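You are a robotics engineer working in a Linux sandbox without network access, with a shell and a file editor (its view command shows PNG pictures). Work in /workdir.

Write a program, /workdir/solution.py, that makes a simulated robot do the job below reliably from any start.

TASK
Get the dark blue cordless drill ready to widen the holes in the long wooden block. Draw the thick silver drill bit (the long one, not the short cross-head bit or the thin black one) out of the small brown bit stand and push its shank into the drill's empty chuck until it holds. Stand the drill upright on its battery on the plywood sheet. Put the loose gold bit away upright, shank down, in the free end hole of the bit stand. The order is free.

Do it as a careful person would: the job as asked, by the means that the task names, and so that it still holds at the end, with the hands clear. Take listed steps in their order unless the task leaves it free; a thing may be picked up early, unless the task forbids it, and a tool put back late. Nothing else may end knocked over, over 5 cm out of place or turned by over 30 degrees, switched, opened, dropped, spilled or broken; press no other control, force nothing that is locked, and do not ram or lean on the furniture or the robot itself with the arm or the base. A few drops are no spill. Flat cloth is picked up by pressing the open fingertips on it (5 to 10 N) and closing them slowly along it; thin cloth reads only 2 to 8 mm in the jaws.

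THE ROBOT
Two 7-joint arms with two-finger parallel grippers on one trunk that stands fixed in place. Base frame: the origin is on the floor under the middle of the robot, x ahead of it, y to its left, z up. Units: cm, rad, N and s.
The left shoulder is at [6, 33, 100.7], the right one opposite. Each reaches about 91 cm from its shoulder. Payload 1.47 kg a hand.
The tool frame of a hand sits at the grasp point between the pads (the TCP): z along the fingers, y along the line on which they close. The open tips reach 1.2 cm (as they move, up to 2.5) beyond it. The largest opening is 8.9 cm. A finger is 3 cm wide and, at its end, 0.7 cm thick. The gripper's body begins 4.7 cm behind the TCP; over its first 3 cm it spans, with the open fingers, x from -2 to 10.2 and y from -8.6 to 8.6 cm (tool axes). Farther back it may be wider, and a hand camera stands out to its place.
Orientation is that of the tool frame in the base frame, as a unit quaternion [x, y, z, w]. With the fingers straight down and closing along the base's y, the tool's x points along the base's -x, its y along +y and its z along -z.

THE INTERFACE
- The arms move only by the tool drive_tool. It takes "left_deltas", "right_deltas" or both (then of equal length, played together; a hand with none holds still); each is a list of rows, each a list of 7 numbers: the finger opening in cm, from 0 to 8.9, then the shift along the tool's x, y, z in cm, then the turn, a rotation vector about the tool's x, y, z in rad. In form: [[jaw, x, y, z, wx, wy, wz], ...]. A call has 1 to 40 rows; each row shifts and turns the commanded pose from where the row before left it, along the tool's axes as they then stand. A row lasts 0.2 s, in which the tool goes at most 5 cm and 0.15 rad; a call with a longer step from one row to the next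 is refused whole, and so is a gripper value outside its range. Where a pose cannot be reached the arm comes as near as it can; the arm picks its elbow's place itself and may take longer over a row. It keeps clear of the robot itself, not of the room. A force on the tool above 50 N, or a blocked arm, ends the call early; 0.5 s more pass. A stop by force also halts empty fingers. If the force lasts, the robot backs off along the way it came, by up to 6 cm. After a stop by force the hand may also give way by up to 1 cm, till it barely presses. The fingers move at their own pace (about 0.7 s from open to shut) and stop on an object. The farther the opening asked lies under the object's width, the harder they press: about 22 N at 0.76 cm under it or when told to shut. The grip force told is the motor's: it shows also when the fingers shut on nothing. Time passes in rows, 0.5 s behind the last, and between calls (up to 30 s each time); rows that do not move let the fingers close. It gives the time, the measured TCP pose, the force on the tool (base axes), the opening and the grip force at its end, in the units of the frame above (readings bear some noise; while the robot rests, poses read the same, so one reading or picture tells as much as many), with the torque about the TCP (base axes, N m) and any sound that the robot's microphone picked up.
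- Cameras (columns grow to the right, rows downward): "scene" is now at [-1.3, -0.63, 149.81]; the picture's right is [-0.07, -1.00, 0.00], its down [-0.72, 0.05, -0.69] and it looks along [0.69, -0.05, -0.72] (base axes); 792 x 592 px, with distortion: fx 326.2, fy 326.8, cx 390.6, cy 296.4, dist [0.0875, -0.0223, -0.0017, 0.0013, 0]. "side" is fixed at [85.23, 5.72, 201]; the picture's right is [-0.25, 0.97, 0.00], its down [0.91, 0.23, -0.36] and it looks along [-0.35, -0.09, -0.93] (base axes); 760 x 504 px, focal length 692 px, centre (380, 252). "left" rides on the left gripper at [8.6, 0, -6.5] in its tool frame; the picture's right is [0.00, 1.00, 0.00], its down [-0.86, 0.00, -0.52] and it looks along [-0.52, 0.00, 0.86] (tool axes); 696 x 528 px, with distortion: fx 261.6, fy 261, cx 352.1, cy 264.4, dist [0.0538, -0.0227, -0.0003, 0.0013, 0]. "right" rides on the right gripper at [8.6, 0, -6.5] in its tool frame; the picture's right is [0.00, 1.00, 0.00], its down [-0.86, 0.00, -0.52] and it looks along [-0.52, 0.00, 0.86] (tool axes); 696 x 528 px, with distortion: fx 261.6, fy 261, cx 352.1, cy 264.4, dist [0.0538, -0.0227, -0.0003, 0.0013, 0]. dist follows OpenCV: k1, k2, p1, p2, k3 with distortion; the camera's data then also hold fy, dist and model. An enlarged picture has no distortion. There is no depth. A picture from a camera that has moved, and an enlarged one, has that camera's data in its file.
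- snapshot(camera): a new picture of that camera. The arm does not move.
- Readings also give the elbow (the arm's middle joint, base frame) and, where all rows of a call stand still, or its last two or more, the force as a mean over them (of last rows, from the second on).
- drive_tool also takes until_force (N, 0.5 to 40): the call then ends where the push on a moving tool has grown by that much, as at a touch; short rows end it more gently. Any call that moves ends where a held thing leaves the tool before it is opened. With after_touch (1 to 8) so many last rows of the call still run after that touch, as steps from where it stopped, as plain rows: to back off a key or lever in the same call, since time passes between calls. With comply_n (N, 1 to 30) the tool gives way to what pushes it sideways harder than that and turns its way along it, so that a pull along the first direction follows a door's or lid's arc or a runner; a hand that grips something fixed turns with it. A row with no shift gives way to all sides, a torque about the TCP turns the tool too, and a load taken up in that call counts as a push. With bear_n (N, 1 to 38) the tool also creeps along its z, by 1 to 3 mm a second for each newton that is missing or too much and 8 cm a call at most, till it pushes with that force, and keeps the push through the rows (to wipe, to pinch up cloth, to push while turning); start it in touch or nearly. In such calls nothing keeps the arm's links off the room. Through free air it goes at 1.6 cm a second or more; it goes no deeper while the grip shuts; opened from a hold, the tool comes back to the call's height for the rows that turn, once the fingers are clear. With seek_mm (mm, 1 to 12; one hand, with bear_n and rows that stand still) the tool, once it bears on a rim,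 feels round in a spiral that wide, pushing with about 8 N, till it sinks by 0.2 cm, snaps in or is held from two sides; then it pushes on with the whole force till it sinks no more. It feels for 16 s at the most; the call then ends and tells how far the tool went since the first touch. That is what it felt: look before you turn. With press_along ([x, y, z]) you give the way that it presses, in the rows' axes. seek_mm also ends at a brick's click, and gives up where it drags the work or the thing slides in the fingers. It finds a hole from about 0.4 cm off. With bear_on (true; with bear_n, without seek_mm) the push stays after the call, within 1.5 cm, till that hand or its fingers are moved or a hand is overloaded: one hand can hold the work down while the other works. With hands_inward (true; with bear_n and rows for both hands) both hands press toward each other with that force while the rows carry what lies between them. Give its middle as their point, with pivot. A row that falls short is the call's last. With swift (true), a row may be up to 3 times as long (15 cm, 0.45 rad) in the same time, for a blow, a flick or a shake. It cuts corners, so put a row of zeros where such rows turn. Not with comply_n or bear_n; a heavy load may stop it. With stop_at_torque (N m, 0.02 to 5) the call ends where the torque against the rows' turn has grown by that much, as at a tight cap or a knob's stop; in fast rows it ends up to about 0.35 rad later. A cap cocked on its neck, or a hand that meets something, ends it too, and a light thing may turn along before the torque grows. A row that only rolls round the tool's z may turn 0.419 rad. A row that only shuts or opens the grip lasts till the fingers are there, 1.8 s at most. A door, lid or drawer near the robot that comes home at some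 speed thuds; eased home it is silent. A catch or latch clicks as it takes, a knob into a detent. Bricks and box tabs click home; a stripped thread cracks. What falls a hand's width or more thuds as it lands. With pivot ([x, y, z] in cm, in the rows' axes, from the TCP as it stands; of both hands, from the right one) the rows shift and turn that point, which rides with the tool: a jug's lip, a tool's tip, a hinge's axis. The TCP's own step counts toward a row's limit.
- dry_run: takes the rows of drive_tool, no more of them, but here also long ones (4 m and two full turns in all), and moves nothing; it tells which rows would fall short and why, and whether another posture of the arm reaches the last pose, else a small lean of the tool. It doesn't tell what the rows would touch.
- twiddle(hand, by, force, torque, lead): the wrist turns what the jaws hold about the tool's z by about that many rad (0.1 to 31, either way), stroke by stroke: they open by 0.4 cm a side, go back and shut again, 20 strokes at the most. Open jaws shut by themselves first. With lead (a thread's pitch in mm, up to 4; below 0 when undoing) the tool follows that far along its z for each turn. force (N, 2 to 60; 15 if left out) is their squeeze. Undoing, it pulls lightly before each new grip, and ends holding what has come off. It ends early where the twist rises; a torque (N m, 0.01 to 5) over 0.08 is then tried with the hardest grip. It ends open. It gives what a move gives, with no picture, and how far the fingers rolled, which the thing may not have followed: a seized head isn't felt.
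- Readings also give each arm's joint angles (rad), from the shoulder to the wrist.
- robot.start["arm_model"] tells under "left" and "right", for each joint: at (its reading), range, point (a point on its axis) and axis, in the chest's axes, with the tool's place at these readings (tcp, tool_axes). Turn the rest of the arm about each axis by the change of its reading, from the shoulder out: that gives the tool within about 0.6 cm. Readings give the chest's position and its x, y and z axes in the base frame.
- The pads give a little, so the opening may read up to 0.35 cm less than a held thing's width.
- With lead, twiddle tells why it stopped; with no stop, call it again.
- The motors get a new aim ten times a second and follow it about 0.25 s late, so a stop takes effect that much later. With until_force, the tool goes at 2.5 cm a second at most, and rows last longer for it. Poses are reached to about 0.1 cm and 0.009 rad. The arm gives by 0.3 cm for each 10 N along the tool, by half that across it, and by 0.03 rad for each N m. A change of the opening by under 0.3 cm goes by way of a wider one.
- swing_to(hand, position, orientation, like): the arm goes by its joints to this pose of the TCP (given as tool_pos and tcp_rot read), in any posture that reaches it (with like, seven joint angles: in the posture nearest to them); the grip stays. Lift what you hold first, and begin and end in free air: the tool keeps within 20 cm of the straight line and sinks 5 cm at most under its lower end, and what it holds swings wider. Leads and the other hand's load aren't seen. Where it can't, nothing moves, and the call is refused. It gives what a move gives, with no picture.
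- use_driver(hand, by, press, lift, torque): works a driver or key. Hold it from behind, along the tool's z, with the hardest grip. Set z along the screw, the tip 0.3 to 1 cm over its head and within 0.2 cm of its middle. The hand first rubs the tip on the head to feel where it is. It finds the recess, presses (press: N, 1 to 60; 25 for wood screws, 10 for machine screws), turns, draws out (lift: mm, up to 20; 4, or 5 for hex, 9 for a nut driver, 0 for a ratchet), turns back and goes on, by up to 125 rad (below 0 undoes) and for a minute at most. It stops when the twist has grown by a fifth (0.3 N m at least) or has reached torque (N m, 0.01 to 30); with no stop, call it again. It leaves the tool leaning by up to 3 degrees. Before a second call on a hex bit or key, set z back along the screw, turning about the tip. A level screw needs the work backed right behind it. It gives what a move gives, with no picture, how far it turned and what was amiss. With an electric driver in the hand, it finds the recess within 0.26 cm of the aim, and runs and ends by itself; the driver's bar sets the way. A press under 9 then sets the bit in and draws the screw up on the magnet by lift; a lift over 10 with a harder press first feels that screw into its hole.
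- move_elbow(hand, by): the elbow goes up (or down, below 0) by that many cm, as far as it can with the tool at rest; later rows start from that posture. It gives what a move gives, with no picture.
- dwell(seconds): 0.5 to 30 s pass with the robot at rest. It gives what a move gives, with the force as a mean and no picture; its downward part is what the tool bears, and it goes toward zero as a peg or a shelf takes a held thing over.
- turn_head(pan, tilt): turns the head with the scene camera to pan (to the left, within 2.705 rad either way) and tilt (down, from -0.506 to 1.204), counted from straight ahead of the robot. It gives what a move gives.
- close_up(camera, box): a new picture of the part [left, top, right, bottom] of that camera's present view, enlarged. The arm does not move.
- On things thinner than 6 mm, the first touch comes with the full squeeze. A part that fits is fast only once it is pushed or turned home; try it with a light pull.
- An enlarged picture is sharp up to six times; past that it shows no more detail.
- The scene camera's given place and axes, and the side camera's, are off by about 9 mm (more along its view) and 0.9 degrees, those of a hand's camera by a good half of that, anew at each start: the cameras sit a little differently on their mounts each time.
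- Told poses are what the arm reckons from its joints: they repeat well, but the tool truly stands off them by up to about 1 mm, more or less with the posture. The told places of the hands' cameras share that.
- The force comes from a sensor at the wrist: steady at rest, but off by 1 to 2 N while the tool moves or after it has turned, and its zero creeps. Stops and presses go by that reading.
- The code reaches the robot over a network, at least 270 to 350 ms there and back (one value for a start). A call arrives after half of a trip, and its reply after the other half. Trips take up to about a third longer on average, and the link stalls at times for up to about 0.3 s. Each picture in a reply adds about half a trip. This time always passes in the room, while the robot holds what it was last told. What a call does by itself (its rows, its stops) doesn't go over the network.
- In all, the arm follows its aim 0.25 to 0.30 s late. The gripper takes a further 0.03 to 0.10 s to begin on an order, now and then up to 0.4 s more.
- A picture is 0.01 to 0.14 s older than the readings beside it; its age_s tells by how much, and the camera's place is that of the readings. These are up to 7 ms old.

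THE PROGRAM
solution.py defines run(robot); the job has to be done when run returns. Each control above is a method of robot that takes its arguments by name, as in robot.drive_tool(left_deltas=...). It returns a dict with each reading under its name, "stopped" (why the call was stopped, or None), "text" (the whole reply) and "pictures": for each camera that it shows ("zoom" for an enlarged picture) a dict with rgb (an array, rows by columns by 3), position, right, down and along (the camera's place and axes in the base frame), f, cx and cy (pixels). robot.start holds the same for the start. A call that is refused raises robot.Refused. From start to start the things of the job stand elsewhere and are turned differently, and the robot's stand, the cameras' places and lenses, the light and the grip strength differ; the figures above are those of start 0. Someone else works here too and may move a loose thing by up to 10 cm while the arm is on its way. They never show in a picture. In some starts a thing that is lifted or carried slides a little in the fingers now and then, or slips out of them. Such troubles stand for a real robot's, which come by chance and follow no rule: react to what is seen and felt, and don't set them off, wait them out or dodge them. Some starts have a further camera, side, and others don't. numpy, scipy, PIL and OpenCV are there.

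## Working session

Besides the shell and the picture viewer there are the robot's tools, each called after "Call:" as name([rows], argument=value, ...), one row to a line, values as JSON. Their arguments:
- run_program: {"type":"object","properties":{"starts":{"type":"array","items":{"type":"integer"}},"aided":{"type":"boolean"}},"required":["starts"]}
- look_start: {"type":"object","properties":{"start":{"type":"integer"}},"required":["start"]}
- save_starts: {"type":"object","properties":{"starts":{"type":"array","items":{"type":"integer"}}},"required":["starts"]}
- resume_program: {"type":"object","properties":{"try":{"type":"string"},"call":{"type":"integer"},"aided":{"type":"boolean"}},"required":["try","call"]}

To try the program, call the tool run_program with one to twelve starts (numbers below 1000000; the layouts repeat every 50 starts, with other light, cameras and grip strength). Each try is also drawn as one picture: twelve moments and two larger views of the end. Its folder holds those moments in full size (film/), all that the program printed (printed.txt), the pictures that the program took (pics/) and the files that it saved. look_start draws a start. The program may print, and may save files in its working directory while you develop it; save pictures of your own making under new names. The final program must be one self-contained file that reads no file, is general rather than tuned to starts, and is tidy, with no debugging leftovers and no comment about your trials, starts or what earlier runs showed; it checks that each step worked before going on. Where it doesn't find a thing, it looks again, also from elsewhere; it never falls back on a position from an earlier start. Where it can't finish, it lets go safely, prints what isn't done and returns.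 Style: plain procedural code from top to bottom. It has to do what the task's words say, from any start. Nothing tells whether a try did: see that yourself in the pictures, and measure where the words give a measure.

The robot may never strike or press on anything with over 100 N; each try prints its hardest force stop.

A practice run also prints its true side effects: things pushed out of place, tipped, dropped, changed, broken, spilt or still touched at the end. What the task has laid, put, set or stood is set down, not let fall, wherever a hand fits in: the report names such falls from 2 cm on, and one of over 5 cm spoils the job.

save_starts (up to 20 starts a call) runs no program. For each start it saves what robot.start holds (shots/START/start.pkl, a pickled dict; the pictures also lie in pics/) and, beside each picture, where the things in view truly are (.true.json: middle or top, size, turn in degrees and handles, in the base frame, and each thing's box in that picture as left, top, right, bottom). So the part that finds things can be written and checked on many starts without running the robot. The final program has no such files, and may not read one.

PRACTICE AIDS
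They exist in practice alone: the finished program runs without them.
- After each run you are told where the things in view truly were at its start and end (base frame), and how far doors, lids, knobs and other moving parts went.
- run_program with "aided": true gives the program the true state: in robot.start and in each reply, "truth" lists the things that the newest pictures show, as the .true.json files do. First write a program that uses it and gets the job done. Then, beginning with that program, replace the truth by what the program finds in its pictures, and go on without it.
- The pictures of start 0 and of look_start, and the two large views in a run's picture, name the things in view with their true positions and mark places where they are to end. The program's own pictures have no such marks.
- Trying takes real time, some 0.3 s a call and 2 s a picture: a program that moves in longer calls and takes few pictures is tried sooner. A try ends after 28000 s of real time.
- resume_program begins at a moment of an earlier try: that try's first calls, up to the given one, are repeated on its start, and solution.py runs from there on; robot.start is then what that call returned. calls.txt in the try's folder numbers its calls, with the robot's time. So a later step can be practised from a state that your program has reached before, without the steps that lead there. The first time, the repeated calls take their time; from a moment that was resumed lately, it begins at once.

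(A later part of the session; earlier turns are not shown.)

```bash
cd /workdir && sed -n 1,520p solution.py
```

```text
"""Stand the drill on the plywood, fit the silver bit into its chuck and put the gold bit away.

Lengths are in cm in the base frame; a pose is a pair (position, rotation matrix).
"""
import itertools

import cv2
import numpy as np
from scipy import ndimage
from scipy.optimize import least_squares
from scipy.spatial import KDTree
from scipy.spatial.transform import Rotation

UP = np.array([0.0, 0.0, 1.0])
WIDE = 8.9                      # largest finger opening
PINCH = 1.6                     # opening round a thin bit
LEANS = (0, 0.08, -0.08, 0.16, -0.16)  # sideways tilts (rad) for pinching a bit that lies next to something
FINGER_END = 2.45               # tips of nearly shut fingers beyond the TCP
PLYWOOD_THICK = 1.2
BLOCK_HEIGHT = 10.1
BLOCK_HOLE = 7.6                # the block's two holes, from its middle
RING_HEIGHT, RING_RADIUS = 28.55, 2.45
CHUCK_RISE, CHUCK_REACH = 2.65, 5.85  # the chuck's mouth above and ahead of the ring's middle
BORE_RADIUS = 0.4
STAND_HEIGHT, HOLE_DEPTH, HOLE_RADIUS = 3.4, 2.4, 0.45
SLOTS = (5.25, 1.75, -1.75, -5.25)  # holes along the stand, the free end first
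BIT_LENGTH = 9.5
SURVEY_VIEWS = ((15, 0, 73, 180), (-8, -60, 60, 90), (15, 30, 60, 90), (-8, 0, 45, 0),  # y of the aim; yaw, pitch, roll
                (15, -30, 60, -90), (15, 0, 73, 0), (-8, -90, 55, 0), (15, -90, 45, 0))
EYE = np.array([8.6, 0, -6.5])  # the hand's camera and its axes, in tool axes
EYE_AXES = np.array([[0, -0.8563, -0.5165], [1, 0, 0], [0, -0.5165, 0.8563]])


class Trouble(Exception):
    """A step did not work."""


# ---------------------------------------------------------------- geometry

def unit(v):
    v = np.asarray(v, float)
    return v / np.linalg.norm(v, axis=-1, keepdims=True)


def turn(axis, angle):
    return Rotation.from_rotvec(np.multiply.outer(angle, axis)).as_matrix()


def turn_between(first, second):
    """The rotation vector, in the first frame's axes, that leads to the second."""
    return Rotation.from_matrix(first.T @ second).as_rotvec()


def apply(rotations, vectors):
    return np.einsum('...ij,...j->...i', rotations, vectors)


def heading(yaw):
    return np.stack([np.cos(yaw), np.sin(yaw), np.zeros_like(yaw)], -1)


def yaw_of(v):
    return np.arctan2(v[1], v[0])


def wrap(angle):
    return (angle + np.pi) % (2 * np.pi) - np.pi


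def pointing(yaw, pitch, roll=0.0):
    """Tool axes with the fingers toward yaw and pitch below level; without roll the camera is on top."""
    return Rotation.from_euler('ZYZ', [yaw, np.pi / 2 + pitch, np.pi + roll]).as_matrix()


def between(first, second, step, swing, eased=False):
    """Poses after the first up to the second, evenly spaced or with a gentle start and stop."""
    shift, spin = second[0] - first[0], turn_between(first[1], second[1])
    count = int(max(np.linalg.norm(shift) / step, np.linalg.norm(spin) / swing)) + 1
    parts = np.linspace(0, 1, count + 1)
    if eased:
        parts = (1 - np.cos(np.linspace(0, np.pi, min(count + 10, 40) + 1))) / 2
    return [(first[0] + shift * part, first[1] @ turn(spin, part)) for part in parts[1:]]


# ---------------------------------------------------------------- arm model and clearance

def forward(model, joints):
    """TCP, tool axes, joint points and joint axes for rows of joint angles."""
    joints = np.atleast_2d(joints)
    rotation, shift = np.tile(np.eye(3), (len(joints), 1, 1)), np.zeros((len(joints), 3))
    points, axes = [], []
    for point, axis, angles in zip(model['point'], model['axis'], (joints - model['at']).T):
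        points.append(rotation @ point + shift)
        axes.append(rotation @ axis)
        rotation = rotation @ turn(axis, angles)
        shift = points[-1] - rotation @ point
    return rotation @ model['tcp'] + shift, rotation @ model['tool_axes'].T, np.stack(points, 1), np.stack(axes, 1)


def angle_about(axis, u, v):
    return np.arctan2(np.cross(u, v) @ axis, np.sum(u * v, -1) - (u @ axis) * (v @ axis))


def two_turns(a, b, u, v, sign):
    """Angles about the square axes b and then a that take u to v, and whether there are any."""
    spare = np.sum(u * u, -1) - (v @ a) ** 2 - (u @ b) ** 2
    middle = np.outer(v @ a, a) + np.outer(u @ b, b) + np.outer(sign * np.sqrt(np.maximum(spare, 0)), np.cross(a, b))
    return angle_about(a, middle, v), angle_about(b, u, middle), spare >= 0


def postures(model, pose):
    """Joint angles that reach a pose, sampled over the last joint's range."""
    axis, point = model['axis'], model['point']
    low, high = model['range'].T
    grid = np.meshgrid(np.linspace(low[6], high[6], 120) - model['at'][6], [1, -1], [1, -1])
    q7, wrist_side, shoulder_side = (g.ravel() for g in grid)
    whole, last = pose[1] @ model['tool_axes'], turn(axis[6], q7)
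    span = last @ (whole.T @ (point[0] - pose[0]) + model['tcp'] - point[6]) + point[6] - point[5]
    upper, fore = point[0] - point[3], point[5] - point[3]
    cosine = (upper @ upper + fore @ fore - np.sum(span * span, 1)) / (2 * np.linalg.norm(upper) * np.linalg.norm(fore))
    bend = angle_about(axis[3], upper, fore)
    q4 = np.sign(bend) * np.arccos(np.clip(cosine, -1, 1)) - bend
    q6, q5, solved = two_turns(-axis[5], -axis[4], turn(axis[3], -q4) @ upper - fore, span, wrist_side)
    root = whole @ (turn(axis[3], q4) @ turn(axis[4], q5) @ turn(axis[5], q6) @ last).transpose(0, 2, 1)
    q1, q2, _ = two_turns(axis[0], axis[1], np.tile(axis[2], (len(root), 1)), root @ axis[2], shoulder_side)
    q3 = angle_about(axis[2], axis[1], (turn(axis[0], q1) @ turn(axis[1], q2)).transpose(0, 2, 1) @ root @ axis[1])
    joints = (np.column_stack([q1, q2, q3, q4, q5, q6, q7]) + model['at'] - low) % (2 * np.pi) + low
    return joints[solved & (abs(cosine) < 1) & (joints > low + 0.2).all(1) & (joints < high - 0.2).all(1)]


def follow(model, joints, pose):
    """Least joint motion to a nearby pose, what is still missing from it, and how far the arm is from being singular."""
    for _ in range(3):
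        tcp, tool, points, axes = forward(model, joints)
        miss = np.hstack([(pose[0] - tcp) / 30, np.cross(tool, pose[1][None], axis=1).sum(2) / 2])
        effect = np.concatenate([np.cross(axes, tcp[:, None] - points) / 30, axes], 2)
        damped = effect.transpose(0, 2, 1) @ effect + 0.002 * np.eye(6)
        joints = joints + (effect @ np.linalg.solve(damped, miss[..., None]))[..., 0]
    return joints, np.linalg.norm(miss, axis=1), np.linalg.svd(effect, compute_uv=False)[:, -1]


def hand_balls(opening):
    """Balls (x, y, z, radius in tool axes) that cover the gripper and its camera."""
    half = opening / 2
    side = [(x, half + 0.4, z, 0.45) for x in (-1.1, 1.1) for z in (2.0, 0.7, -0.6)]
    side += [(0, half + 0.8, -2, 1.3), (0, half + 2.4, -3.4, 1.1), (0, 4.4 + 0.73 * half, -4.8, 1.0),
             (0, 2.9, -7, 2.7), (0, 2.2, -10, 3.3), (0, 1.4, -13.5, 3.9)]
    middle = [(0, 0, -7, 2.7), (0, 0, -17, 4.6), (0, 0, -21, 4.4), (0, 0, -25.5, 5), (9, 0, -8.3, 2.3), (5.5, 0, -11, 1.3)]
    return np.array(side + [(x, -y, z, r) for x, y, z, r in side] + middle)


def arm_balls(model, joints, opening):
    """Centres and radii of the balls that cover the hand and, with room to spare, the arm."""
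    tcp, tool, points, axes = forward(model, joints)
    hand = hand_balls(opening)
    elbow, wrist = points[:, 3], points[:, 5]
    fore = axes[:, 4] * np.sum((elbow - wrist) * axes[:, 4], 1, keepdims=True)
    links = [(elbow, 10), ((elbow + points[:, 0]) / 2, 9), (wrist + fore, 8), (wrist + 0.75 * fore, 8), (wrist + 0.5 * fore, 8)]
    links += [(wrist + part * fore + side * axes[:, 5], 6.5) for part in (0, 0.25) for side in (-4, 4)]
    centres = np.concatenate([tcp[:, None] + hand[:, :3] @ tool.transpose(0, 2, 1), np.stack([c for c, _ in links], 1)], 1)
    return centres, np.r_[hand[:, 3], [r for _, r in links]]


def room_gap(world, centres, radii, ignore=()):
    """Least distance from balls to the desk and the known things, each an upright box."""
    gap = centres[..., 2] - world['desk'] + np.where(radii < 0.5, 3, 0)
    for name, (top, half, yaw) in world['boxes'].items():
        if name not in ignore:
            local = (centres - top) @ turn(UP, yaw)
            outside = np.concatenate([abs(local[..., :2]) - half, local[..., 2:]], -1)
            gap = np.minimum(gap, np.linalg.norm(np.maximum(outside, 0), axis=-1) + np.minimum(outside.max(-1), 0))
    return (gap - radii).min(-1)


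def arm_gap(world, hand, joints, opening, ignore=()):
    """Least distance of an arm in these postures from the room and from the rest of the robot."""
    centres, radii = arm_balls(world['model'][hand], joints, opening)
    other = 'right' if hand == 'left' else 'left'
    others, sizes = arm_balls(world['model'][other], joints_now(world, other), world['read'][other + '_opening'])
    apart = np.linalg.norm(centres[:, :, None] - others[0], axis=-1) - radii[:, None] - sizes
    neck = np.hypot(centres[..., 0] + 11, centres[..., 1]) - radii - 6
    head = np.linalg.norm(centres - [-6, 0, 152], axis=-1) - radii - 12
    above = centres - world['model'][other]['point'][0]
    shoulder = np.linalg.norm(np.maximum(above, [-np.inf, -np.inf, 0]), axis=-1) - radii - 15
    refused = [20 * (np.linalg.norm(joints - posture, axis=-1) - 0.3) for posture in world['refused']]
    body = np.min([neck, head, shoulder], (0, 2))
    return np.min([room_gap(world, centres, radii, ignore), apart.min((1, 2)), body, *refused], 0)


def strain(model, joints):
    """How awkward postures are: near joint limits, stretched out, or with the elbow low."""
    low, high = model['range'].T
    near = np.maximum(0.55 - np.minimum(joints - low, high - joints), 0)
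    points = forward(model, joints)[2]
    sag = np.maximum(points[:, 0, 2] + 10 - points[:, 3, 2], 0)
    return (25 * (near ** 2).sum(1) + 25 * np.maximum(0.85 - joints[:, 3], 0) ** 2 + 0.3 * joints[:, 2] ** 2
            + 0.05 * sag ** 2 + 100 * (near.max(1) > 0.37))


def rate_path(world, hand, path, opening, ignore, starts):
    """The best of these postures for going straight from pose to pose, and its cost."""
    model = world['model'][hand]
    if len(starts) == 0:
        return None, np.inf
    starts = starts[np.argsort(strain(model, starts))[:40]]
    joints, gap, worst = starts, arm_gap(world, hand, starts, opening, ignore), strain(model, starts)
    for first, second in zip(path, path[1:]):
        for pose in between(first, second, 3.0, 0.12):
            after, miss, freedom = follow(model, joints, pose)
            jerk = np.maximum(abs(after - joints).max(1) - 0.25, 0) + 3 * np.maximum(0.06 - freedom, 0)
            worst = np.maximum(worst, strain(model, after) + 30 * jerk + 100 * (miss > 0.01))
            joints, gap = after, np.minimum(gap, arm_gap(world, hand, after, opening, ignore))
    change = (starts - joints_now(world, hand)) ** 2
    effort = 0.04 * change.sum(1) + 0.4 * holds(world, hand) * change[:, 4]
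    cost = worst + 2 * np.maximum(2 - gap, 0) ** 2 + 100 * (gap < 0.2) + effort
    return starts[cost.argmin()], cost.min()


def open_postures(world, hand, pose):
    """The postures that reach a pose, but for those near one from which the arm could not go on."""
    joints = postures(world['model'][hand], pose)
    for dead_end in world['dead ends']:
        joints = joints[np.linalg.norm(joints - dead_end, axis=1) > 0.6]
    return joints


def rows_between(poses):
    return [np.r_[a[1].T @ (b[0] - a[0]), turn_between(a[1], b[1])] for a, b in zip(poses, poses[1:])]


def falls_short(world, hand, path):
    """Whether the arm, picking its elbow's place itself, would fail to go straight through these poses from where it is."""
    rows = [[world['jaw'][hand], *map(float, row)] for row in rows_between([pose_now(world, hand)] + path)]
    return 'fall short' in world['robot'].dry_run(**{hand + '_deltas': rows})['text']


def choose_path(world, hand, options, opening, ignore=(), from_here=False):
    """Of (own cost, path, tag) options, the best as (first posture, path, tag); all None if none is clear."""
    best, least = (None, None, None), 45 if from_here else 90
    balls = hand_balls(opening)
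    for own, path, tag in sorted(options, key=lambda option: option[0]):
        gap = min(room_gap(world, place + balls[:, :3] @ tool.T, balls[:, 3], ignore) for place, tool in path)
        if gap > 0.2 and own + 2 * max(2 - gap, 0) ** 2 < least - 0.3:
            starts = joints_now(world, hand)[None] if from_here else open_postures(world, hand, path[0])
            start, cost = rate_path(world, hand, path, opening, ignore, starts)
            if own + cost < least and not (from_here and falls_short(world, hand, path)):
                best, least = (start, path, tag), own + cost
    return best


# ---------------------------------------------------------------- moving

def joints_now(world, hand):
    return np.array(world['read'][hand + '_joint angles'])


def pose_now(world, hand):
    read = world['read']
    return read[hand + '_tool_pos'] + world['offset'][hand], Rotation.from_quat(read[hand + '_tcp_rot']).as_matrix()


def force_now(world, hand):
    return np.array(world['read'][hand + '_contact_force'])


def play(world, hand, rows, **options):
    """Run rows without their finger opening; tell whether the call was stopped or fell short."""
    rows = [[world['jaw'][hand], *map(float, row)] for row in rows]
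    for first in range(0, len(rows), 40):
        world['read'] = world['robot'].drive_tool(**{hand + '_deltas': rows[first:first + 40]}, **options)
        if world['read']['stopped'] or 'out of reach' in world['read']['text']:
            return True
    return False


def rest(world, hand, rows=2):
    play(world, hand, [np.zeros(6)] * rows)


def set_jaw(world, hand, opening):
    world['jaw'][hand] = opening
    rest(world, hand, 3)
    return world['read'][hand + '_opening']


def glide(world, hand, path, step=3.0, swing=0.1, eased=False, **options):
    """Go straight from pose to pose; tell whether the move was stopped."""
    poses = [pose_now(world, hand)]
    for pose in path:
        poses += between(poses[-1], pose, step, swing, eased)
    return play(world, hand, rows_between(poses), **options)


def shift_by(world, hand, shift, step=2.0, **options):
    place, tool = pose_now(world, hand)
    return glide(world, hand, [(place + shift, tool)], step, **options)


def holds(world, hand):
    return world['jaw'][hand] == 0 and world['read'][hand + '_opening'] > 0.3


def travel_gap(world, hand, joints):
    """The arm's clearance in these postures, with that of a bit in its fingers, which is also to stay over the desk."""
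    gap = arm_gap(world, hand, joints, world['read'][hand + '_opening'])
    if hand == 'left' and holds(world, hand):
        tcp, tool = forward(world['model'][hand], joints)[:2]
        ends = tcp + tool @ world['held'][0]
        gap = np.min([gap, room_gap(world, ends[:, None], np.ones(1)), np.maximum(0.5 * ends[:, 0] - 16, 2.5)], 0)
    return gap


def travel(world, hand, goal):
    """Go by the joints to a posture, on a detour where the direct way is not clear; tell whether it got there."""
    model, start = world['model'][hand], joints_now(world, hand)
    low, high = model['range'].T
    random = np.random.default_rng(0)
    ends = travel_gap(world, hand, np.array([start, goal]))
    wanted = np.minimum(np.minimum(ends[0] + 0.3 * np.arange(40), ends[1] + 0.3 * np.arange(40)[::-1]) - 0.5, 9)
    best, least = None, np.inf
    for spread in np.linspace(0, 0.8, 150):
        via = np.clip((start + goal) / 2 + spread * random.normal(size=7), low + 0.25, high - 0.25)
        way = np.vstack([np.linspace(start, via, 20), np.linspace(via, goal, 20)])
        gap = travel_gap(world, hand, way)
        tcp = forward(model, way)[0]
        detour = np.linalg.norm(np.diff(tcp, axis=0), axis=1).sum() - np.linalg.norm(tcp[-1] - tcp[0])
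        cost = max((wanted - gap).max(), 0) + spread + 0.03 * detour
        if cost < least and gap.min() > min(ends.min() - 0.5, 2):
            best, least = way, cost
        if least < spread + 0.3:
            break
    if best is None:
        raise Trouble(f'the {hand} arm has no clear way to its next posture')
    done = 0
    while done < 39:
        for stop in range(39, done, -1):
            tcp, tool = forward(model, best[done:stop + 1])[:2]
            straight = abs(best[done:stop + 1] - np.linspace(best[done], best[stop], len(tcp))).max() < 0.08
            bulge = np.linalg.norm(tcp - np.linspace(tcp[0], tcp[-1], len(tcp)), axis=1).max()
            if straight and bulge < 15 and tcp[:, 2].min() > min(tcp[0, 2], tcp[-1, 2]) - 3:
                break
        try:
            world['read'] = world['robot'].swing_to(hand=hand, position=tcp[-1].tolist(), like=best[stop].tolist(),
                                                    orientation=Rotation.from_matrix(tool[-1]).as_quat().tolist())
        except world['robot'].Refused:
            world['refused'].append(best[stop])
            return False
        if world['read']['stopped']:
            raise Trouble(f'the {hand} arm was stopped on its way')
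        done = stop
    return True


def reach(world, hand, options, opening, ignore=()):
    """Bring the hand to the beginning of the best of these paths; give that path and its tag."""
    world['refused'] = []
    for _ in range(8):
        start, path, tag = choose_path(world, hand, options, opening, ignore)
        if start is None:
            break
        if travel(world, hand, start):
            if len(path) == 1 or not falls_short(world, hand, path):
                world['refused'] = []
                return path, tag
            world['dead ends'].append(start)
    raise Trouble(f'the {hand} arm has no clear way there')


def new_world(robot):
    start = robot.start
    models = {}
    for hand in ('left', 'right'):
        model = {key: np.array(value, float) for key, value in start['arm_model'][hand].items()}
        model['axis'] = unit(model['axis'])
        model['point'] += start['chest position']
        model['tcp'] += start['chest position']
        models[hand] = model
    return {'robot': robot, 'read': start, 'model': models, 'jaw': {'left': WIDE, 'right': WIDE}, 'boxes': {}, 'desk': 75.0,
            'mount': {camera: np.zeros(6) for camera in ('left', 'right', 'scene')}, 'whole': {}, 'refused': [],
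            'offset': {'left': np.zeros(3), 'right': np.zeros(3)}, 'fitted': False, 'failures': 0, 'decoys': [],
            'dead ends': [], 'orders': [order for order in itertools.permutations(range(4)) if order[0] == 0]}


# ---------------------------------------------------------------- pictures

def as_picture(world, camera, shown):
    lens = np.array([[shown['f'], 0, shown['cx'] - 0.5], [0, shown.get('fy', shown['f']), shown['cy'] - 0.5], [0, 0, 1]])
    axes = Rotation.from_matrix(np.column_stack([shown['right'], shown['down'], shown['along']])).as_matrix()
    balls = [arm_balls(model, joints_now(world, hand), world['read'][hand + '_opening'])
             for hand, model in world['model'].items()]
    picture = {'camera': camera, 'rgb': np.asarray(shown['rgb'], np.uint8), 'told': (np.array(shown['position'], float), axes),
               'lens': lens, 'dist': np.array(shown.get('dist', np.zeros(5)), float),
               'balls': np.vstack([np.column_stack([centres[0], radii]) for centres, radii in balls])}
    if camera != 'scene':  # keep the tool's place in step with its camera's
        world['offset'][camera] = shown['position'] - axes @ EYE_AXES.T @ EYE - world['read'][camera + '_tool_pos']
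    return remount(picture, world['mount'][camera])


def remount(picture, error):
    """Correct the told camera pose by the shift and turn of its mount."""
    place, axes = picture['told']
    picture['place'], picture['axes'] = place + axes @ error[:3], axes @ turn(error[3:], 1)
    return picture


def project(picture, points):
    local = (points - picture['place']) @ picture['axes']
    depth = np.maximum(local[..., 2], 0.4 * np.hypot(local[..., 0], local[..., 1]) + 1e-6)
    x, y = local[..., 0] / depth, local[..., 1] / depth
    (k1, k2, p1, p2, k3), lens, square = picture['dist'], picture['lens'], x * x + y * y
    swell = 1 + square * (k1 + square * (k2 + square * k3)) + 2 * (p1 * y + p2 * x)
    swell = np.where(square < 4, swell, 1)
    return np.stack([x * swell + p2 * square, y * swell + p1 * square], -1) * lens.diagonal()[:2] + lens[:2, 2]


def sights(picture, pixels):
    """Lines of sight in the camera's axes."""
    flat = cv2.undistortPoints(np.array(pixels, float).reshape(-1, 1, 2), picture['lens'], picture['dist'])[:, 0]
    return unit(np.column_stack([flat, np.ones(len(flat))]))


def snap(world, camera, point=None, radius=0):
    """A new picture, enlarged round a point if one is given."""
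    if point is None:
        world['whole'][camera] = as_picture(world, camera, world['robot'].snapshot(camera=camera)['pictures'][camera])
        return world['whole'][camera]
    view = dict(world['whole'][camera])
    if camera != 'scene':
        place, tool = pose_now(world, camera)
        view['place'], view['axes'] = place + tool @ EYE, tool @ EYE_AXES
    size = np.array(view['rgb'].shape[1::-1])
    corners = project(view, point + radius * np.vstack([view['axes'].T[:2], -view['axes'].T[:2]]))
    half = np.clip((np.ptp(corners, axis=0) / size).max(), 1 / 6, 1) * size / 2
    middle = np.clip(corners.mean(0), half, size - half)
    box = np.r_[middle - half, middle + half].round().astype(int).tolist()
    return as_picture(world, camera, world['robot'].close_up(camera=camera, box=box)['pictures']['zoom'])


def eye_pose(target, yaw, pitch, roll, distance):
    """The tool pose from which the hand's camera sees a target just clear of the fingers (angles in degrees)."""
    tool = pointing(*np.radians([yaw, pitch, roll]))
    return target - tool @ (EYE + distance * unit([-0.3, 0, 0.95])), tool


def sheet_of_points(middle, half, step, across=(1, 0, 0), down=(0, 1, 0)):
    """A grid of points in a plane, level unless other directions are given for its columns and rows."""
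    columns, rows = (step * np.arange(-round(h / step), round(h / step) + 1) for h in half)
    return middle + np.multiply.outer(rows, down)[:, None] + np.multiply.outer(columns, across)


def colours(picture, points, unhidden=False):
    """The colours seen at a grid of points; NaN outside the picture and, if asked, where the robot hides them."""
    rgb = picture['rgb'].astype(np.float32)
    if unhidden:
        rows, columns = np.mgrid[2:rgb.shape[0]:4, 2:rgb.shape[1]:4]
        offsets = (picture['balls'][:, :3] - picture['place']) @ picture['axes']
        radii = np.maximum(picture['balls'][:, 3] + 0.3, 1.2)
        grazing = np.sqrt(np.maximum((offsets ** 2).sum(1) - radii ** 2, 0))
        in_front = (grazing > 2) & (grazing < np.linalg.norm(points - picture['place'], axis=-1).max())
        hit = ((sights(picture, np.dstack([columns, rows])) @ offsets.T > grazing) & in_front).any(1)
        rgb[cv2.resize(hit.reshape(rows.shape).astype(np.uint8), rgb.shape[1::-1]) > 0] = np.nan
    return cv2.remap(rgb, project(picture, points).astype(np.float32), None, cv2.INTER_LINEAR, borderValue=(np.nan,) * 3)


def look_from(world, target, yaw, dip, distance, radius):
    """An enlarged picture by the left hand, looking as nearly as it can toward yaw and down by dip degrees."""
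    wanted = pointing(yaw, np.radians(dip))[:, 2]
    options = []
    for angles in itertools.product(range(0, 360, 15), range(0, 91, 15), (0, 90, 180, 270)):
        place, tool = eye_pose(target, *angles, distance)
        options.append((100 * (1 - unit(target - place - tool @ EYE) @ wanted), [(place, tool)], None))
    reach(world, 'left', options, world['read']['left_opening'])
    rest(world, 'left', 1)
    return snap(world, 'left', target, radius)


# ---------------------------------------------------------------- camera mounts

def landmarks(picture, height):
    """Lines of sight and descriptors of features, found in the picture as it would look from above."""
    points = sheet_of_points(np.array([60, 5, height]), (45, 75), 0.15)
    grey = colours(picture, points, True).mean(2)
    usable = cv2.erode(np.isfinite(grey).astype(np.uint8), np.ones((15, 15)))
    grey = np.log(np.nan_to_num(grey, nan=100) + 30)
    grey = np.clip(128 + 400 * (grey - cv2.GaussianBlur(grey, None, 15)), 0, 255).astype(np.uint8)
    spots, looks = cv2.SIFT_create(2500).detectAndCompute(grey, usable)
    places = points[0, 0] + 0.15 * np.array([(spot.pt[0] - 0.25, spot.pt[1] - 0.25, 0) for spot in spots])
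    return unit(places - picture['place']) @ picture['axes'], looks


def meeting(first, first_sights, second, second_sights):
    """Where pairs of lines of sight meet, and by what angle they miss each other."""
    a, b, base = first_sights @ first['axes'].T, second_sights @ second['axes'].T, second['place'] - first['place']
    normal = np.cross(a, b)
    size = np.linalg.norm(normal, axis=1)
    far_a, far_b = (np.sum(np.cross(base, v) * normal, 1) / size ** 2 for v in (b, a))
    return first['place'] + a * far_a[:, None], normal @ base / size / np.hypot(far_a, far_b)


def calibrate(world, pictures):
    """Find how the cameras sit on their mounts, and the desk's height, from features seen in several pictures."""
    marks = [landmarks(picture, world['desk'] + PLYWOOD_THICK) for picture in pictures]
    pairs = []
    for i, j in itertools.combinations(range(len(pictures)), 2):
        found = cv2.BFMatcher().knnMatch(marks[i][1], marks[j][1], k=2)
        found = np.array([(m.queryIdx, m.trainIdx) for m, n in found if m.distance < 0.75 * n.distance], int).reshape(-1, 2)
        a, b = marks[i][0][found[:, 0]], marks[j][0][found[:, 1]]
        points, miss = meeting(pictures[i], a, pictures[j], b)
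        sound = (abs(miss) < 0.05) & (points[:, 2] > -20) & (points[:, 2] < 110)
        pairs.append((pictures[i], a[sound], pictures[j], b[sound]))

    def misses(errors):
        world['mount'].update(left=errors[:6], scene=errors[6:])
        for picture in pictures:
            remount(picture, world['mount'][picture['camera']])
        return np.concatenate([meeting(*pair)[1] for pair in pairs])

    errors = np.zeros(12)
    for slack in (0.01, 0.003, 0.001):
        errors = least_squares(misses, errors, loss='cauchy', f_scale=slack, x_scale=np.tile([1, 1, 1, 0.02, 0.02, 0.02], 2)).x
```

Call:
run_program(starts=[247,249,200,201,202,203,204,205,206,207])

```text
start 247: the program ran to its end; ended at 488 s after 236 calls; force stops 0; side effects: none; picture: runs/058_start247/film.png
truly, at the start (base frame, cm): drill chuck middle [60.0, 31.0, 106.2], turned to -0.0 degrees (shut 0.0, open 360.0); cordless angle drill middle [60.0, 33.1, 94.4], turned -90.0 degrees; plywood sheet top [57.0, -22.0, 76.2], turned 90.0 degrees; gold drill bit middle [49.7, 20.0, 75.3], turned 90.0 degrees; first bit stand hole top [43.1, 25.2, 76.0], turned -141.0 degrees; bar clamp middle [37.4, 5.5, 68.1], turned 152.0 degrees; wooden block middle [50.7, -4.2, 80.6], turned 90.0 degrees
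truly, at the end (base frame, cm): drill chuck middle [53.1, -18.6, 107.4], turned to 3.7 degrees (shut 0.0, open 360.0); cordless angle drill middle [54.7, -19.8, 95.6], turned 142.0 degrees; plywood sheet top [57.0, -22.0, 76.2], turned 90.0 degrees; gold drill bit middle [43.2, 25.1, 80.7], turned -4.0 degrees; first bit stand hole top [43.1, 25.2, 76.0], turned -141.0 degrees; thick silver drill bit middle [49.7, -15.9, 107.4], turned -128.0 degrees
truly, parts that move: drill chuck turns from 0 (shut) to 360 (open) degrees: -0 at the start, -0 to 4.8 on the way, 3.7 at the end; drill direction switch slides from -5 (shut) to 5 (open) mm: 5 at the start, 5 to 5 on the way, 5 at the end; drill trigger slides from 0 (shut) to 7 (open) mm: -0 at the start, -0 to -0 on the way, -0 at the end; sleep key slides from 0 (shut) to 2 (open) mm: -0 at the start, -0 to -0 on the way, -0 at the end; mute key slides from 0 (shut) to 2 (open) mm: -0 at the start, -0 to -0 on the way, -0 at the end; escape key slides from 0 (shut) to 4 (open) mm: -0 at the start, -0 to -0 on the way, -0 at the end; quieter key slides from 0 (shut) to 2 (open) mm: -0 at the start, -0 to -0 on the way, -0 at the end; zoom key slides from 0 (shut) to 2 (open) mm: -0 at the start, -0 to -0 on the way, -0 at the end

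start 249: the program ran to its end; ended at 541 s after 260 calls; force stops 0; side effects: none; picture: runs/058_start249/film.png
truly, at the start (base frame, cm): drill chuck middle [60.0, 26.0, 106.2], turned to -0.0 degrees (shut 0.0, open 360.0); cordless angle drill middle [60.0, 28.1, 94.4], turned -90.0 degrees; plywood sheet top [57.0, -27.0, 76.2], turned 90.0 degrees; gold drill bit middle [49.8, 15.0, 75.3], turned 90.0 degrees; first bit stand hole top [46.8, 10.2, 76.0], turned 175.0 degrees
truly, at the end (base frame, cm): drill chuck middle [52.7, -24.2, 107.4], turned to -0.8 degrees (shut 0.0, open 360.0); cordless angle drill middle [54.2, -25.6, 95.6], turned 139.0 degrees; plywood sheet top [57.0, -27.0, 76.2], turned 90.0 degrees; gold drill bit middle [46.7, 10.1, 80.7], turned 5.0 degrees; first bit stand hole top [46.8, 10.2, 76.0], turned 175.0 degrees; thick silver drill bit middle [49.4, -21.4, 107.4], turned -131.0 degrees; drill direction switch middle [54.5, -26.5, 97.4], slid to 0.5 (shut -0.5, open 0.5); drill trigger middle [53.9, -25.3, 94.1], slid to -0.0 (shut 0.0, open 0.7)
truly, parts that move: drill chuck turns from 0 (shut) to 360 (open) degrees: -0 at the start, -0.8 to -0 on the way, -0.8 at the end; drill direction switch slides from -5 (shut) to 5 (open) mm: 5 at the start, 5 to 5 on the way, 5 at the end; drill trigger slides from 0 (shut) to 7 (open) mm: -0 at the start, -0 to -0 on the way, -0 at the end; sleep key slides from 0 (shut) to 2 (open) mm: -0 at the start, -0 to -0 on the way, -0 at the end; mute key slides from 0 (shut) to 2 (open) mm: -0 at the start, -0 to -0 on the way, -0 at the end; quieter key slides from 0 (shut) to 2 (open) mm: -0 at the start, -0 to -0 on the way, -0 at the end; escape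 key slides from 0 (shut) to 4 (open) mm: -0 at the start, -0 to -0 on the way, -0 at the end; louder key slides from 0 (shut) to 2 (open) mm: -0 at the start, -0 to -0 on the way, -0 at the end

start 200: the program ran to its end; ended at 573 s after 263 calls; force stops 0; side effects: none; picture: runs/058_start200/film.png
truly, at the start (base frame, cm): drill chuck middle [65.0, 31.0, 106.2], turned to -0.0 degrees (shut 0.0, open 360.0); cordless angle drill middle [65.0, 33.1, 94.4], turned -90.0 degrees; plywood sheet top [62.0, -22.0, 76.2], turned 90.0 degrees; gold drill bit middle [54.8, 20.0, 75.3], turned 90.0 degrees; first bit stand hole top [53.2, 14.0, 76.0], turned -177.0 degrees
truly, at the end (base frame, cm): drill chuck middle [49.7, -19.3, 107.4], turned to -0.7 degrees (shut 0.0, open 360.0); cordless angle drill middle [51.1, -20.7, 95.6], turned 137.0 degrees; plywood sheet top [62.0, -22.0, 76.2], turned 90.0 degrees; gold drill bit middle [53.2, 13.9, 80.7], turned 17.0 degrees; first bit stand hole top [53.2, 14.0, 76.0], turned -177.0 degrees; thick silver drill bit middle [46.5, -16.3, 107.4], turned -133.0 degrees; drill direction switch middle [51.4, -21.6, 97.4], slid to 0.5 (shut -0.5, open 0.5); drill trigger middle [50.8, -20.4, 94.1], slid to -0.0 (shut 0.0, open 0.7)
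truly, parts that move: drill chuck turns from 0 (shut) to 360 (open) degrees: -0 at the start, -0.7 to -0 on the way, -0.7 at the end; drill direction switch slides from -5 (shut) to 5 (open) mm: 5 at the start, 5 to 5 on the way, 5 at the end; drill trigger slides from 0 (shut) to 7 (open) mm: -0 at the start, -0 to -0 on the way, -0 at the end; sleep key slides from 0 (shut) to 2 (open) mm: -0 at the start, -0 to -0 on the way, -0 at the end; mute key slides from 0 (shut) to 2 (open) mm: -0 at the start, -0 to -0 on the way, -0 at the end; zoom key slides from 0 (shut) to 2 (open) mm: -0 at the start, -0 to -0 on the way, -0 at the end; escape key slides from 0 (shut) to 4 (open) mm: -0 at the start, -0 to -0 on the way, -0 at the end; sliding clamp jaw slides from 0 (shut) to 135 (open) mm: 41.7 at the start, 41.7 to 41.7 on the way, 41.7 at the end

start 201: the program ran to its end; ended at 544 s after 262 calls; force stops 0; side effects: none; picture: runs/058_start201/film.png
truly, at the start (base frame, cm): drill chuck middle [70.0, 26.0, 106.2], turned to -0.0 degrees (shut 0.0, open 360.0); cordless angle drill middle [70.0, 28.1, 94.4], turned -90.0 degrees; plywood sheet top [67.0, -27.0, 76.2], turned 90.0 degrees; gold drill bit middle [59.8, 15.0, 75.3], turned 90.0 degrees; first bit stand hole top [47.2, 21.7, 76.0], turned -159.0 degrees
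truly, at the end (base frame, cm): drill chuck middle [54.1, -24.8, 107.4], turned to -0.1 degrees (shut 0.0, open 360.0); cordless angle drill middle [55.6, -26.2, 95.6], turned 138.0 degrees; plywood sheet top [67.0, -27.0, 76.2], turned 90.0 degrees; gold drill bit middle [47.3, 21.6, 80.7], turned -74.0 degrees; first bit stand hole top [47.2, 21.7, 76.0], turned -159.0 degrees; thick silver drill bit middle [50.9, -21.9, 107.4], turned -132.0 degrees; drill direction switch middle [55.9, -27.1, 97.4], slid to 0.5 (shut -0.5, open 0.5); drill trigger middle [55.3, -25.9, 94.1], slid to -0.0 (shut 0.0, open 0.7)
truly, parts that move: drill chuck turns from 0 (shut) to 360 (open) degrees: -0 at the start, -0.1 to -0 on the way, -0.1 at the end; drill direction switch slides from -5 (shut) to 5 (open) mm: 5 at the start, 5 to 5 on the way, 5 at the end; drill trigger slides from 0 (shut) to 7 (open) mm: -0 at the start, -0 to -0 on the way, -0 at the end; sleep key slides from 0 (shut) to 2 (open) mm: -0 at the start, -0 to -0 on the way, -0 at the end; mute key slides from 0 (shut) to 2 (open) mm: -0 at the start, -0 to -0 on the way, -0 at the end; zoom key slides from 0 (shut) to 2 (open) mm: -0 at the start, -0 to -0 on the way, -0 at the end; escape key slides from 0 (shut) to 4 (open) mm: -0 at the start, -0 to -0 on the way, -0 at the end; sliding clamp jaw slides from 0 (shut) to 135 (open) mm: 41.7 at the start, 41.7 to 41.7 on the way, 41.7 at the end
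Trouble in putting the gold bit away: the fingers missed the gold bit

start 202: the program ran to its end; ended at 555 s after 269 calls; force stops 0; side effects: none; picture: runs/058_start202/film.png
truly, at the start (base frame, cm): drill chuck middle [65.0, 26.1, 106.2], turned to -0.0 degrees (shut 0.0, open 360.0); cordless angle drill middle [65.0, 28.1, 94.4], turned -90.0 degrees; plywood sheet top [62.0, -27.0, 76.2], turned 90.0 degrees; gold drill bit middle [54.7, 15.0, 75.3], turned 90.0 degrees; first bit stand hole top [52.9, 21.8, 76.0], turned -7.0 degrees; wooden block middle [55.7, -9.2, 80.6], turned 90.0 degrees; bar clamp middle [42.4, 0.5, 68.1], turned 152.0 degrees
truly, at the end (base frame, cm): drill chuck middle [52.6, -25.1, 107.4], turned to 0.9 degrees (shut 0.0, open 360.0); cordless angle drill middle [54.2, -26.5, 95.6], turned 139.0 degrees; plywood sheet top [62.0, -27.0, 76.2], turned 90.0 degrees; gold drill bit middle [52.9, 21.8, 80.7], turned -111.0 degrees; first bit stand hole top [52.9, 21.8, 76.0], turned -7.0 degrees; thick silver drill bit middle [49.4, -22.3, 107.4], turned 49.0 degrees; drill direction switch middle [54.4, -27.4, 97.4], slid to 0.5 (shut -0.5, open 0.5); drill trigger middle [53.8, -26.2, 94.1], slid to -0.0 (shut 0.0, open 0.7)
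truly, parts that move: drill chuck turns from 0 (shut) to 360 (open) degrees: -0 at the start, -0 to 0.9 on the way, 0.9 at the end; drill direction switch slides from -5 (shut) to 5 (open) mm: 5 at the start, 5 to 5 on the way, 5 at the end; drill trigger slides from 0 (shut) to 7 (open) mm: -0 at the start, -0 to -0 on the way, -0 at the end; sleep key slides from 0 (shut) to 2 (open) mm: -0 at the start, -0 to -0 on the way, -0 at the end; mute key slides from 0 (shut) to 2 (open) mm: -0 at the start, -0 to -0 on the way, -0 at the end; zoom key slides from 0 (shut) to 2 (open) mm: -0 at the start, -0 to -0 on the way, -0 at the end; escape key slides from 0 (shut) to 4 (open) mm: -0 at the start, -0 to -0 on the way, -0 at the end; quieter key slides from 0 (shut) to 2 (open) mm: -0 at the start, -0 to -0 on the way, -0 at the end
Trouble in putting the gold bit away: the gold bit did not come up with the fingers

start 203: the program ran to its end; ended at 471 s after 224 calls; force stops 0; side effects: none; picture: runs/058_start203/film.png
truly, at the start (base frame, cm): drill chuck middle [65.0, 21.1, 106.2], turned to -0.0 degrees (shut 0.0, open 360.0); cordless angle drill middle [65.0, 23.1, 94.4], turned -90.0 degrees; plywood sheet top [62.0, -32.0, 76.2], turned 90.0 degrees; gold drill bit middle [54.7, 10.0, 75.3], turned 90.0 degrees; first bit stand hole top [54.1, 22.0, 76.0], turned 19.0 degrees; bar clamp middle [42.4, -4.5, 68.1], turned 152.0 degrees; wooden block middle [55.7, -14.2, 80.6], turned 90.0 degrees
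truly, at the end (base frame, cm): drill chuck middle [53.3, -29.7, 107.4], turned to 2.4 degrees (shut 0.0, open 360.0); cordless angle drill middle [54.9, -30.9, 95.6], turned 141.0 degrees; plywood sheet top [62.0, -32.0, 76.2], turned 90.0 degrees; gold drill bit middle [54.1, 21.9, 80.7], turned 0.0 degrees; first bit stand hole top [54.1, 22.0, 76.0], turned 19.0 degrees; thick silver drill bit middle [50.0, -27.0, 107.4], turned 51.0 degrees; drill direction switch middle [55.2, -31.8, 97.4], slid to 0.5 (shut -0.5, open 0.5); drill trigger middle [54.6, -30.6, 94.1], slid to -0.0 (shut 0.0, open 0.7)
truly, parts that move: drill chuck turns from 0 (shut) to 360 (open) degrees: -0 at the start, -0 to 2.4 on the way, 2.4 at the end; drill direction switch slides from -5 (shut) to 5 (open) mm: 5 at the start, 5 to 5 on the way, 5 at the end; drill trigger slides from 0 (shut) to 7 (open) mm: -0 at the start, -0 to -0 on the way, -0 at the end; quieter key slides from 0 (shut) to 2 (open) mm: -0 at the start, -0 to -0 on the way, -0 at the end; louder key slides from 0 (shut) to 2 (open) mm: -0 at the start, -0 to -0 on the way, -0 at the end; sleep key slides from 0 (shut) to 2 (open) mm: -0 at the start, -0 to -0 on the way, -0 at the end; mute key slides from 0 (shut) to 2 (open) mm: -0 at the start, -0 to -0 on the way, -0 at the end; zoom key slides from 0 (shut) to 2 (open) mm: -0 at the start, -0 to -0 on the way, -0 at the end

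start 204: the program ran to its end; ended at 687 s after 331 calls; force stops 0; side effects: none; picture: runs/058_start204/film.png
truly, at the start (base frame, cm): drill chuck middle [70.0, 26.1, 106.2], turned to -0.0 degrees (shut 0.0, open 360.0); cordless angle drill middle [70.0, 28.1, 94.4], turned -90.0 degrees; plywood sheet top [67.0, -27.0, 76.2], turned 90.0 degrees; gold drill bit middle [59.7, 15.0, 75.3], turned 90.0 degrees; first bit stand hole top [73.1, 7.9, 76.0], turned 11.0 degrees
truly, at the end (base frame, cm): drill chuck middle [53.7, -25.2, 107.4], turned to 1.9 degrees (shut 0.0, open 360.0); cordless angle drill middle [55.2, -26.6, 95.6], turned 138.0 degrees; plywood sheet top [67.0, -27.0, 76.2], turned 90.0 degrees; gold drill bit middle [73.1, 7.9, 80.7], turned 87.0 degrees; first bit stand hole top [73.1, 7.9, 76.0], turned 11.0 degrees; thick silver drill bit middle [50.5, -22.3, 107.4], turned -132.0 degrees; drill direction switch middle [55.5, -27.5, 97.4], slid to 0.5 (shut -0.5, open 0.5); drill trigger middle [54.9, -26.3, 94.1], slid to -0.0 (shut 0.0, open 0.7)
truly, parts that move: drill chuck turns from 0 (shut) to 360 (open) degrees: -0 at the start, -0 to 2.8 on the way, 1.9 at the end; drill direction switch slides from -5 (shut) to 5 (open) mm: 5 at the start, 5 to 5 on the way, 5 at the end; drill trigger slides from 0 (shut) to 7 (open) mm: -0 at the start, -0 to -0 on the way, -0 at the end; sleep key slides from 0 (shut) to 2 (open) mm: -0 at the start, -0 to -0 on the way, -0 at the end; escape key slides from 0 (shut) to 4 (open) mm: -0 at the start, -0 to -0 on the way, -0 at the end; zoom key slides from 0 (shut) to 2 (open) mm: -0 at the start, -0 to -0 on the way, -0 at the end; quieter key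 slides from 0 (shut) to 2 (open) mm: -0 at the start, -0 to -0 on the way, -0 at the end; web key slides from 0 (shut) to 2 (open) mm: -0 at the start, -0 to -0 on the way, -0 at the end
Trouble in putting the gold bit away: the fingers missed the gold bit
Trouble in putting the gold bit away: the gold bit did not come up with the fingers

start 205: the program ran to its end; ended at 544 s after 257 calls; force stops 0; side effects: none; picture: runs/058_start205/film.png
truly, at the start (base frame, cm): drill chuck middle [60.0, 26.0, 106.2], turned to -0.0 degrees (shut 0.0, open 360.0); cordless angle drill middle [60.0, 28.1, 94.4], turned -90.0 degrees; plywood sheet top [57.0, -27.0, 76.2], turned 90.0 degrees; gold drill bit middle [49.7, 15.0, 75.3], turned 90.0 degrees; first bit stand hole top [59.9, 15.2, 76.0], turned 108.0 degrees; drill direction switch middle [60.5, 28.9, 96.2], slid to 0.5 (shut -0.5, open 0.5); drill trigger middle [60.0, 27.6, 92.9], slid to -0.0 (shut 0.0, open 0.7)
truly, at the end (base frame, cm): drill chuck middle [52.9, -24.7, 107.4], turned to -0.6 degrees (shut 0.0, open 360.0); cordless angle drill middle [54.4, -26.0, 95.6], turned 140.0 degrees; plywood sheet top [57.0, -27.0, 76.2], turned 90.0 degrees; gold drill bit middle [60.0, 15.2, 80.7], turned 14.0 degrees; first bit stand hole top [59.9, 15.2, 76.0], turned 108.0 degrees; thick silver drill bit middle [49.6, -21.9, 107.4], turned -130.0 degrees; drill direction switch middle [54.7, -26.9, 97.4], slid to 0.5 (shut -0.5, open 0.5); drill trigger middle [54.1, -25.7, 94.1], slid to -0.0 (shut 0.0, open 0.7)
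truly, parts that move: drill chuck turns from 0 (shut) to 360 (open) degrees: -0 at the start, -0.6 to -0 on the way, -0.6 at the end; drill direction switch slides from -5 (shut) to 5 (open) mm: 5 at the start, 5 to 5 on the way, 5 at the end; drill trigger slides from 0 (shut) to 7 (open) mm: -0 at the start, -0 to -0 on the way, -0 at the end; sleep key slides from 0 (shut) to 2 (open) mm: -0 at the start, -0 to -0 on the way, -0 at the end; mute key slides from 0 (shut) to 2 (open) mm: -0 at the start, -0 to -0 on the way, -0 at the end; quieter key slides from 0 (shut) to 2 (open) mm: -0 at the start, -0 to -0 on the way, -0 at the end; escape key slides from 0 (shut) to 4 (open) mm: -0 at the start, -0 to -0 on the way, -0 at the end; louder key slides from 0 (shut) to 2 (open) mm: -0 at the start, -0 to -0 on the way, -0 at the end

start 206: the program ran to its end; ended at 872 s after 377 calls; force stops 0; side effects: none; picture: runs/058_start206/film.png
truly, at the start (base frame, cm): drill chuck middle [70.0, 26.0, 106.2], turned to -0.0 degrees (shut 0.0, open 360.0); cordless angle drill middle [70.0, 28.1, 94.4], turned -90.0 degrees; plywood sheet top [67.0, -27.0, 76.2], turned 90.0 degrees; gold drill bit middle [59.8, 15.0, 75.3], turned 90.0 degrees; first bit stand hole top [60.1, 28.0, 76.0], turned 18.0 degrees
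truly, at the end (base frame, cm): drill chuck middle [50.6, -26.0, 107.4], turned to 1.1 degrees (shut 0.0, open 360.0); cordless angle drill middle [52.4, -26.8, 95.6], turned 157.0 degrees; plywood sheet top [67.0, -27.0, 76.2], turned 90.0 degrees; gold drill bit middle [60.8, 28.0, 80.7], turned -52.0 degrees; first bit stand hole top [60.7, 28.0, 76.0], turned 18.0 degrees; thick silver drill bit middle [46.6, -24.3, 107.4], turned 67.0 degrees; drill direction switch middle [53.0, -27.6, 97.4], slid to 0.5 (shut -0.5, open 0.5); drill trigger middle [52.1, -26.6, 94.1], slid to -0.0 (shut 0.0, open 0.7)
truly, parts that move: drill chuck turns from 0 (shut) to 360 (open) degrees: -0 at the start, -0 to 1.1 on the way, 1.1 at the end; drill direction switch slides from -5 (shut) to 5 (open) mm: 5 at the start, 5 to 5 on the way, 5 at the end; drill trigger slides from 0 (shut) to 7 (open) mm: -0 at the start, -0 to -0 on the way, -0 at the end; sleep key slides from 0 (shut) to 2 (open) mm: -0 at the start, -0 to -0 on the way, -0 at the end; mute key slides from 0 (shut) to 2 (open) mm: -0 at the start, -0 to -0 on the way, -0 at the end; zoom key slides from 0 (shut) to 2 (open) mm: -0 at the start, -0 to -0 on the way, -0 at the end; escape key slides from 0 (shut) to 4 (open) mm: -0 at the start, -0 to -0 on the way, -0 at the end; sliding clamp jaw slides from 0 (shut) to 135 (open) mm: 41.7 at the start, 41.7 to 41.7 on the way, 41.7 at the end
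Trouble in putting the gold bit away: the gold bit is not in its hole
Trouble in putting the gold bit away: the gold bit did not come up with the fingers

start 207: the program ran to its end; ended at 509 s after 234 calls; force stops 0; side effects: none; picture: runs/058_start207/film.png
truly, at the start (base frame, cm): drill chuck middle [65.0, 31.1, 106.2], turned to -0.0 degrees (shut 0.0, open 360.0); cordless angle drill middle [65.0, 33.1, 94.4], turned -90.0 degrees; plywood sheet top [62.0, -22.0, 76.2], turned 90.0 degrees; gold drill bit middle [54.7, 20.0, 75.3], turned 90.0 degrees; first bit stand hole top [51.2, 28.6, 76.0], turned -23.0 degrees; wooden block middle [55.7, -4.2, 80.6], turned 90.0 degrees; bar clamp middle [42.4, 5.5, 68.1], turned 152.0 degrees
truly, at the end (base frame, cm): drill chuck middle [48.9, -20.1, 107.4], turned to 0.8 degrees (shut 0.0, open 360.0); cordless angle drill middle [50.6, -21.3, 95.6], turned 144.0 degrees; plywood sheet top [62.0, -22.0, 76.2], turned 90.0 degrees; gold drill bit middle [51.1, 28.6, 80.7], turned -9.0 degrees; first bit stand hole top [51.2, 28.6, 76.0], turned -23.0 degrees; thick silver drill bit middle [45.4, -17.5, 107.4], turned 54.0 degrees; drill direction switch middle [50.9, -22.1, 97.4], slid to 0.5 (shut -0.5, open 0.5); drill trigger middle [50.2, -21.0, 94.1], slid to -0.0 (shut 0.0, open 0.7); cross-head driver bit middle [41.6, 32.8, 79.5], turned -23.0 degrees
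truly, parts that move: drill chuck turns from 0 (shut) to 360 (open) degrees: -0 at the start, -0 to 0.8 on the way, 0.8 at the end; drill direction switch slides from -5 (shut) to 5 (open) mm: 5 at the start, 5 to 5 on the way, 5 at the end; drill trigger slides from 0 (shut) to 7 (open) mm: -0 at the start, -0 to -0 on the way, -0 at the end; sleep key slides from 0 (shut) to 2 (open) mm: -0 at the start, -0 to -0 on the way, -0 at the end; mute key slides from 0 (shut) to 2 (open) mm: -0 at the start, -0 to -0 on the way, -0 at the end; zoom key slides from 0 (shut) to 2 (open) mm: -0 at the start, -0 to -0 on the way, -0 at the end; escape key slides from 0 (shut) to 4 (open) mm: -0 at the start, -0 to -0 on the way, -0 at the end; quieter key slides from 0 (shut) to 2 (open) mm: -0 at the start, -0 to -0 on the way, -0 at the end
```

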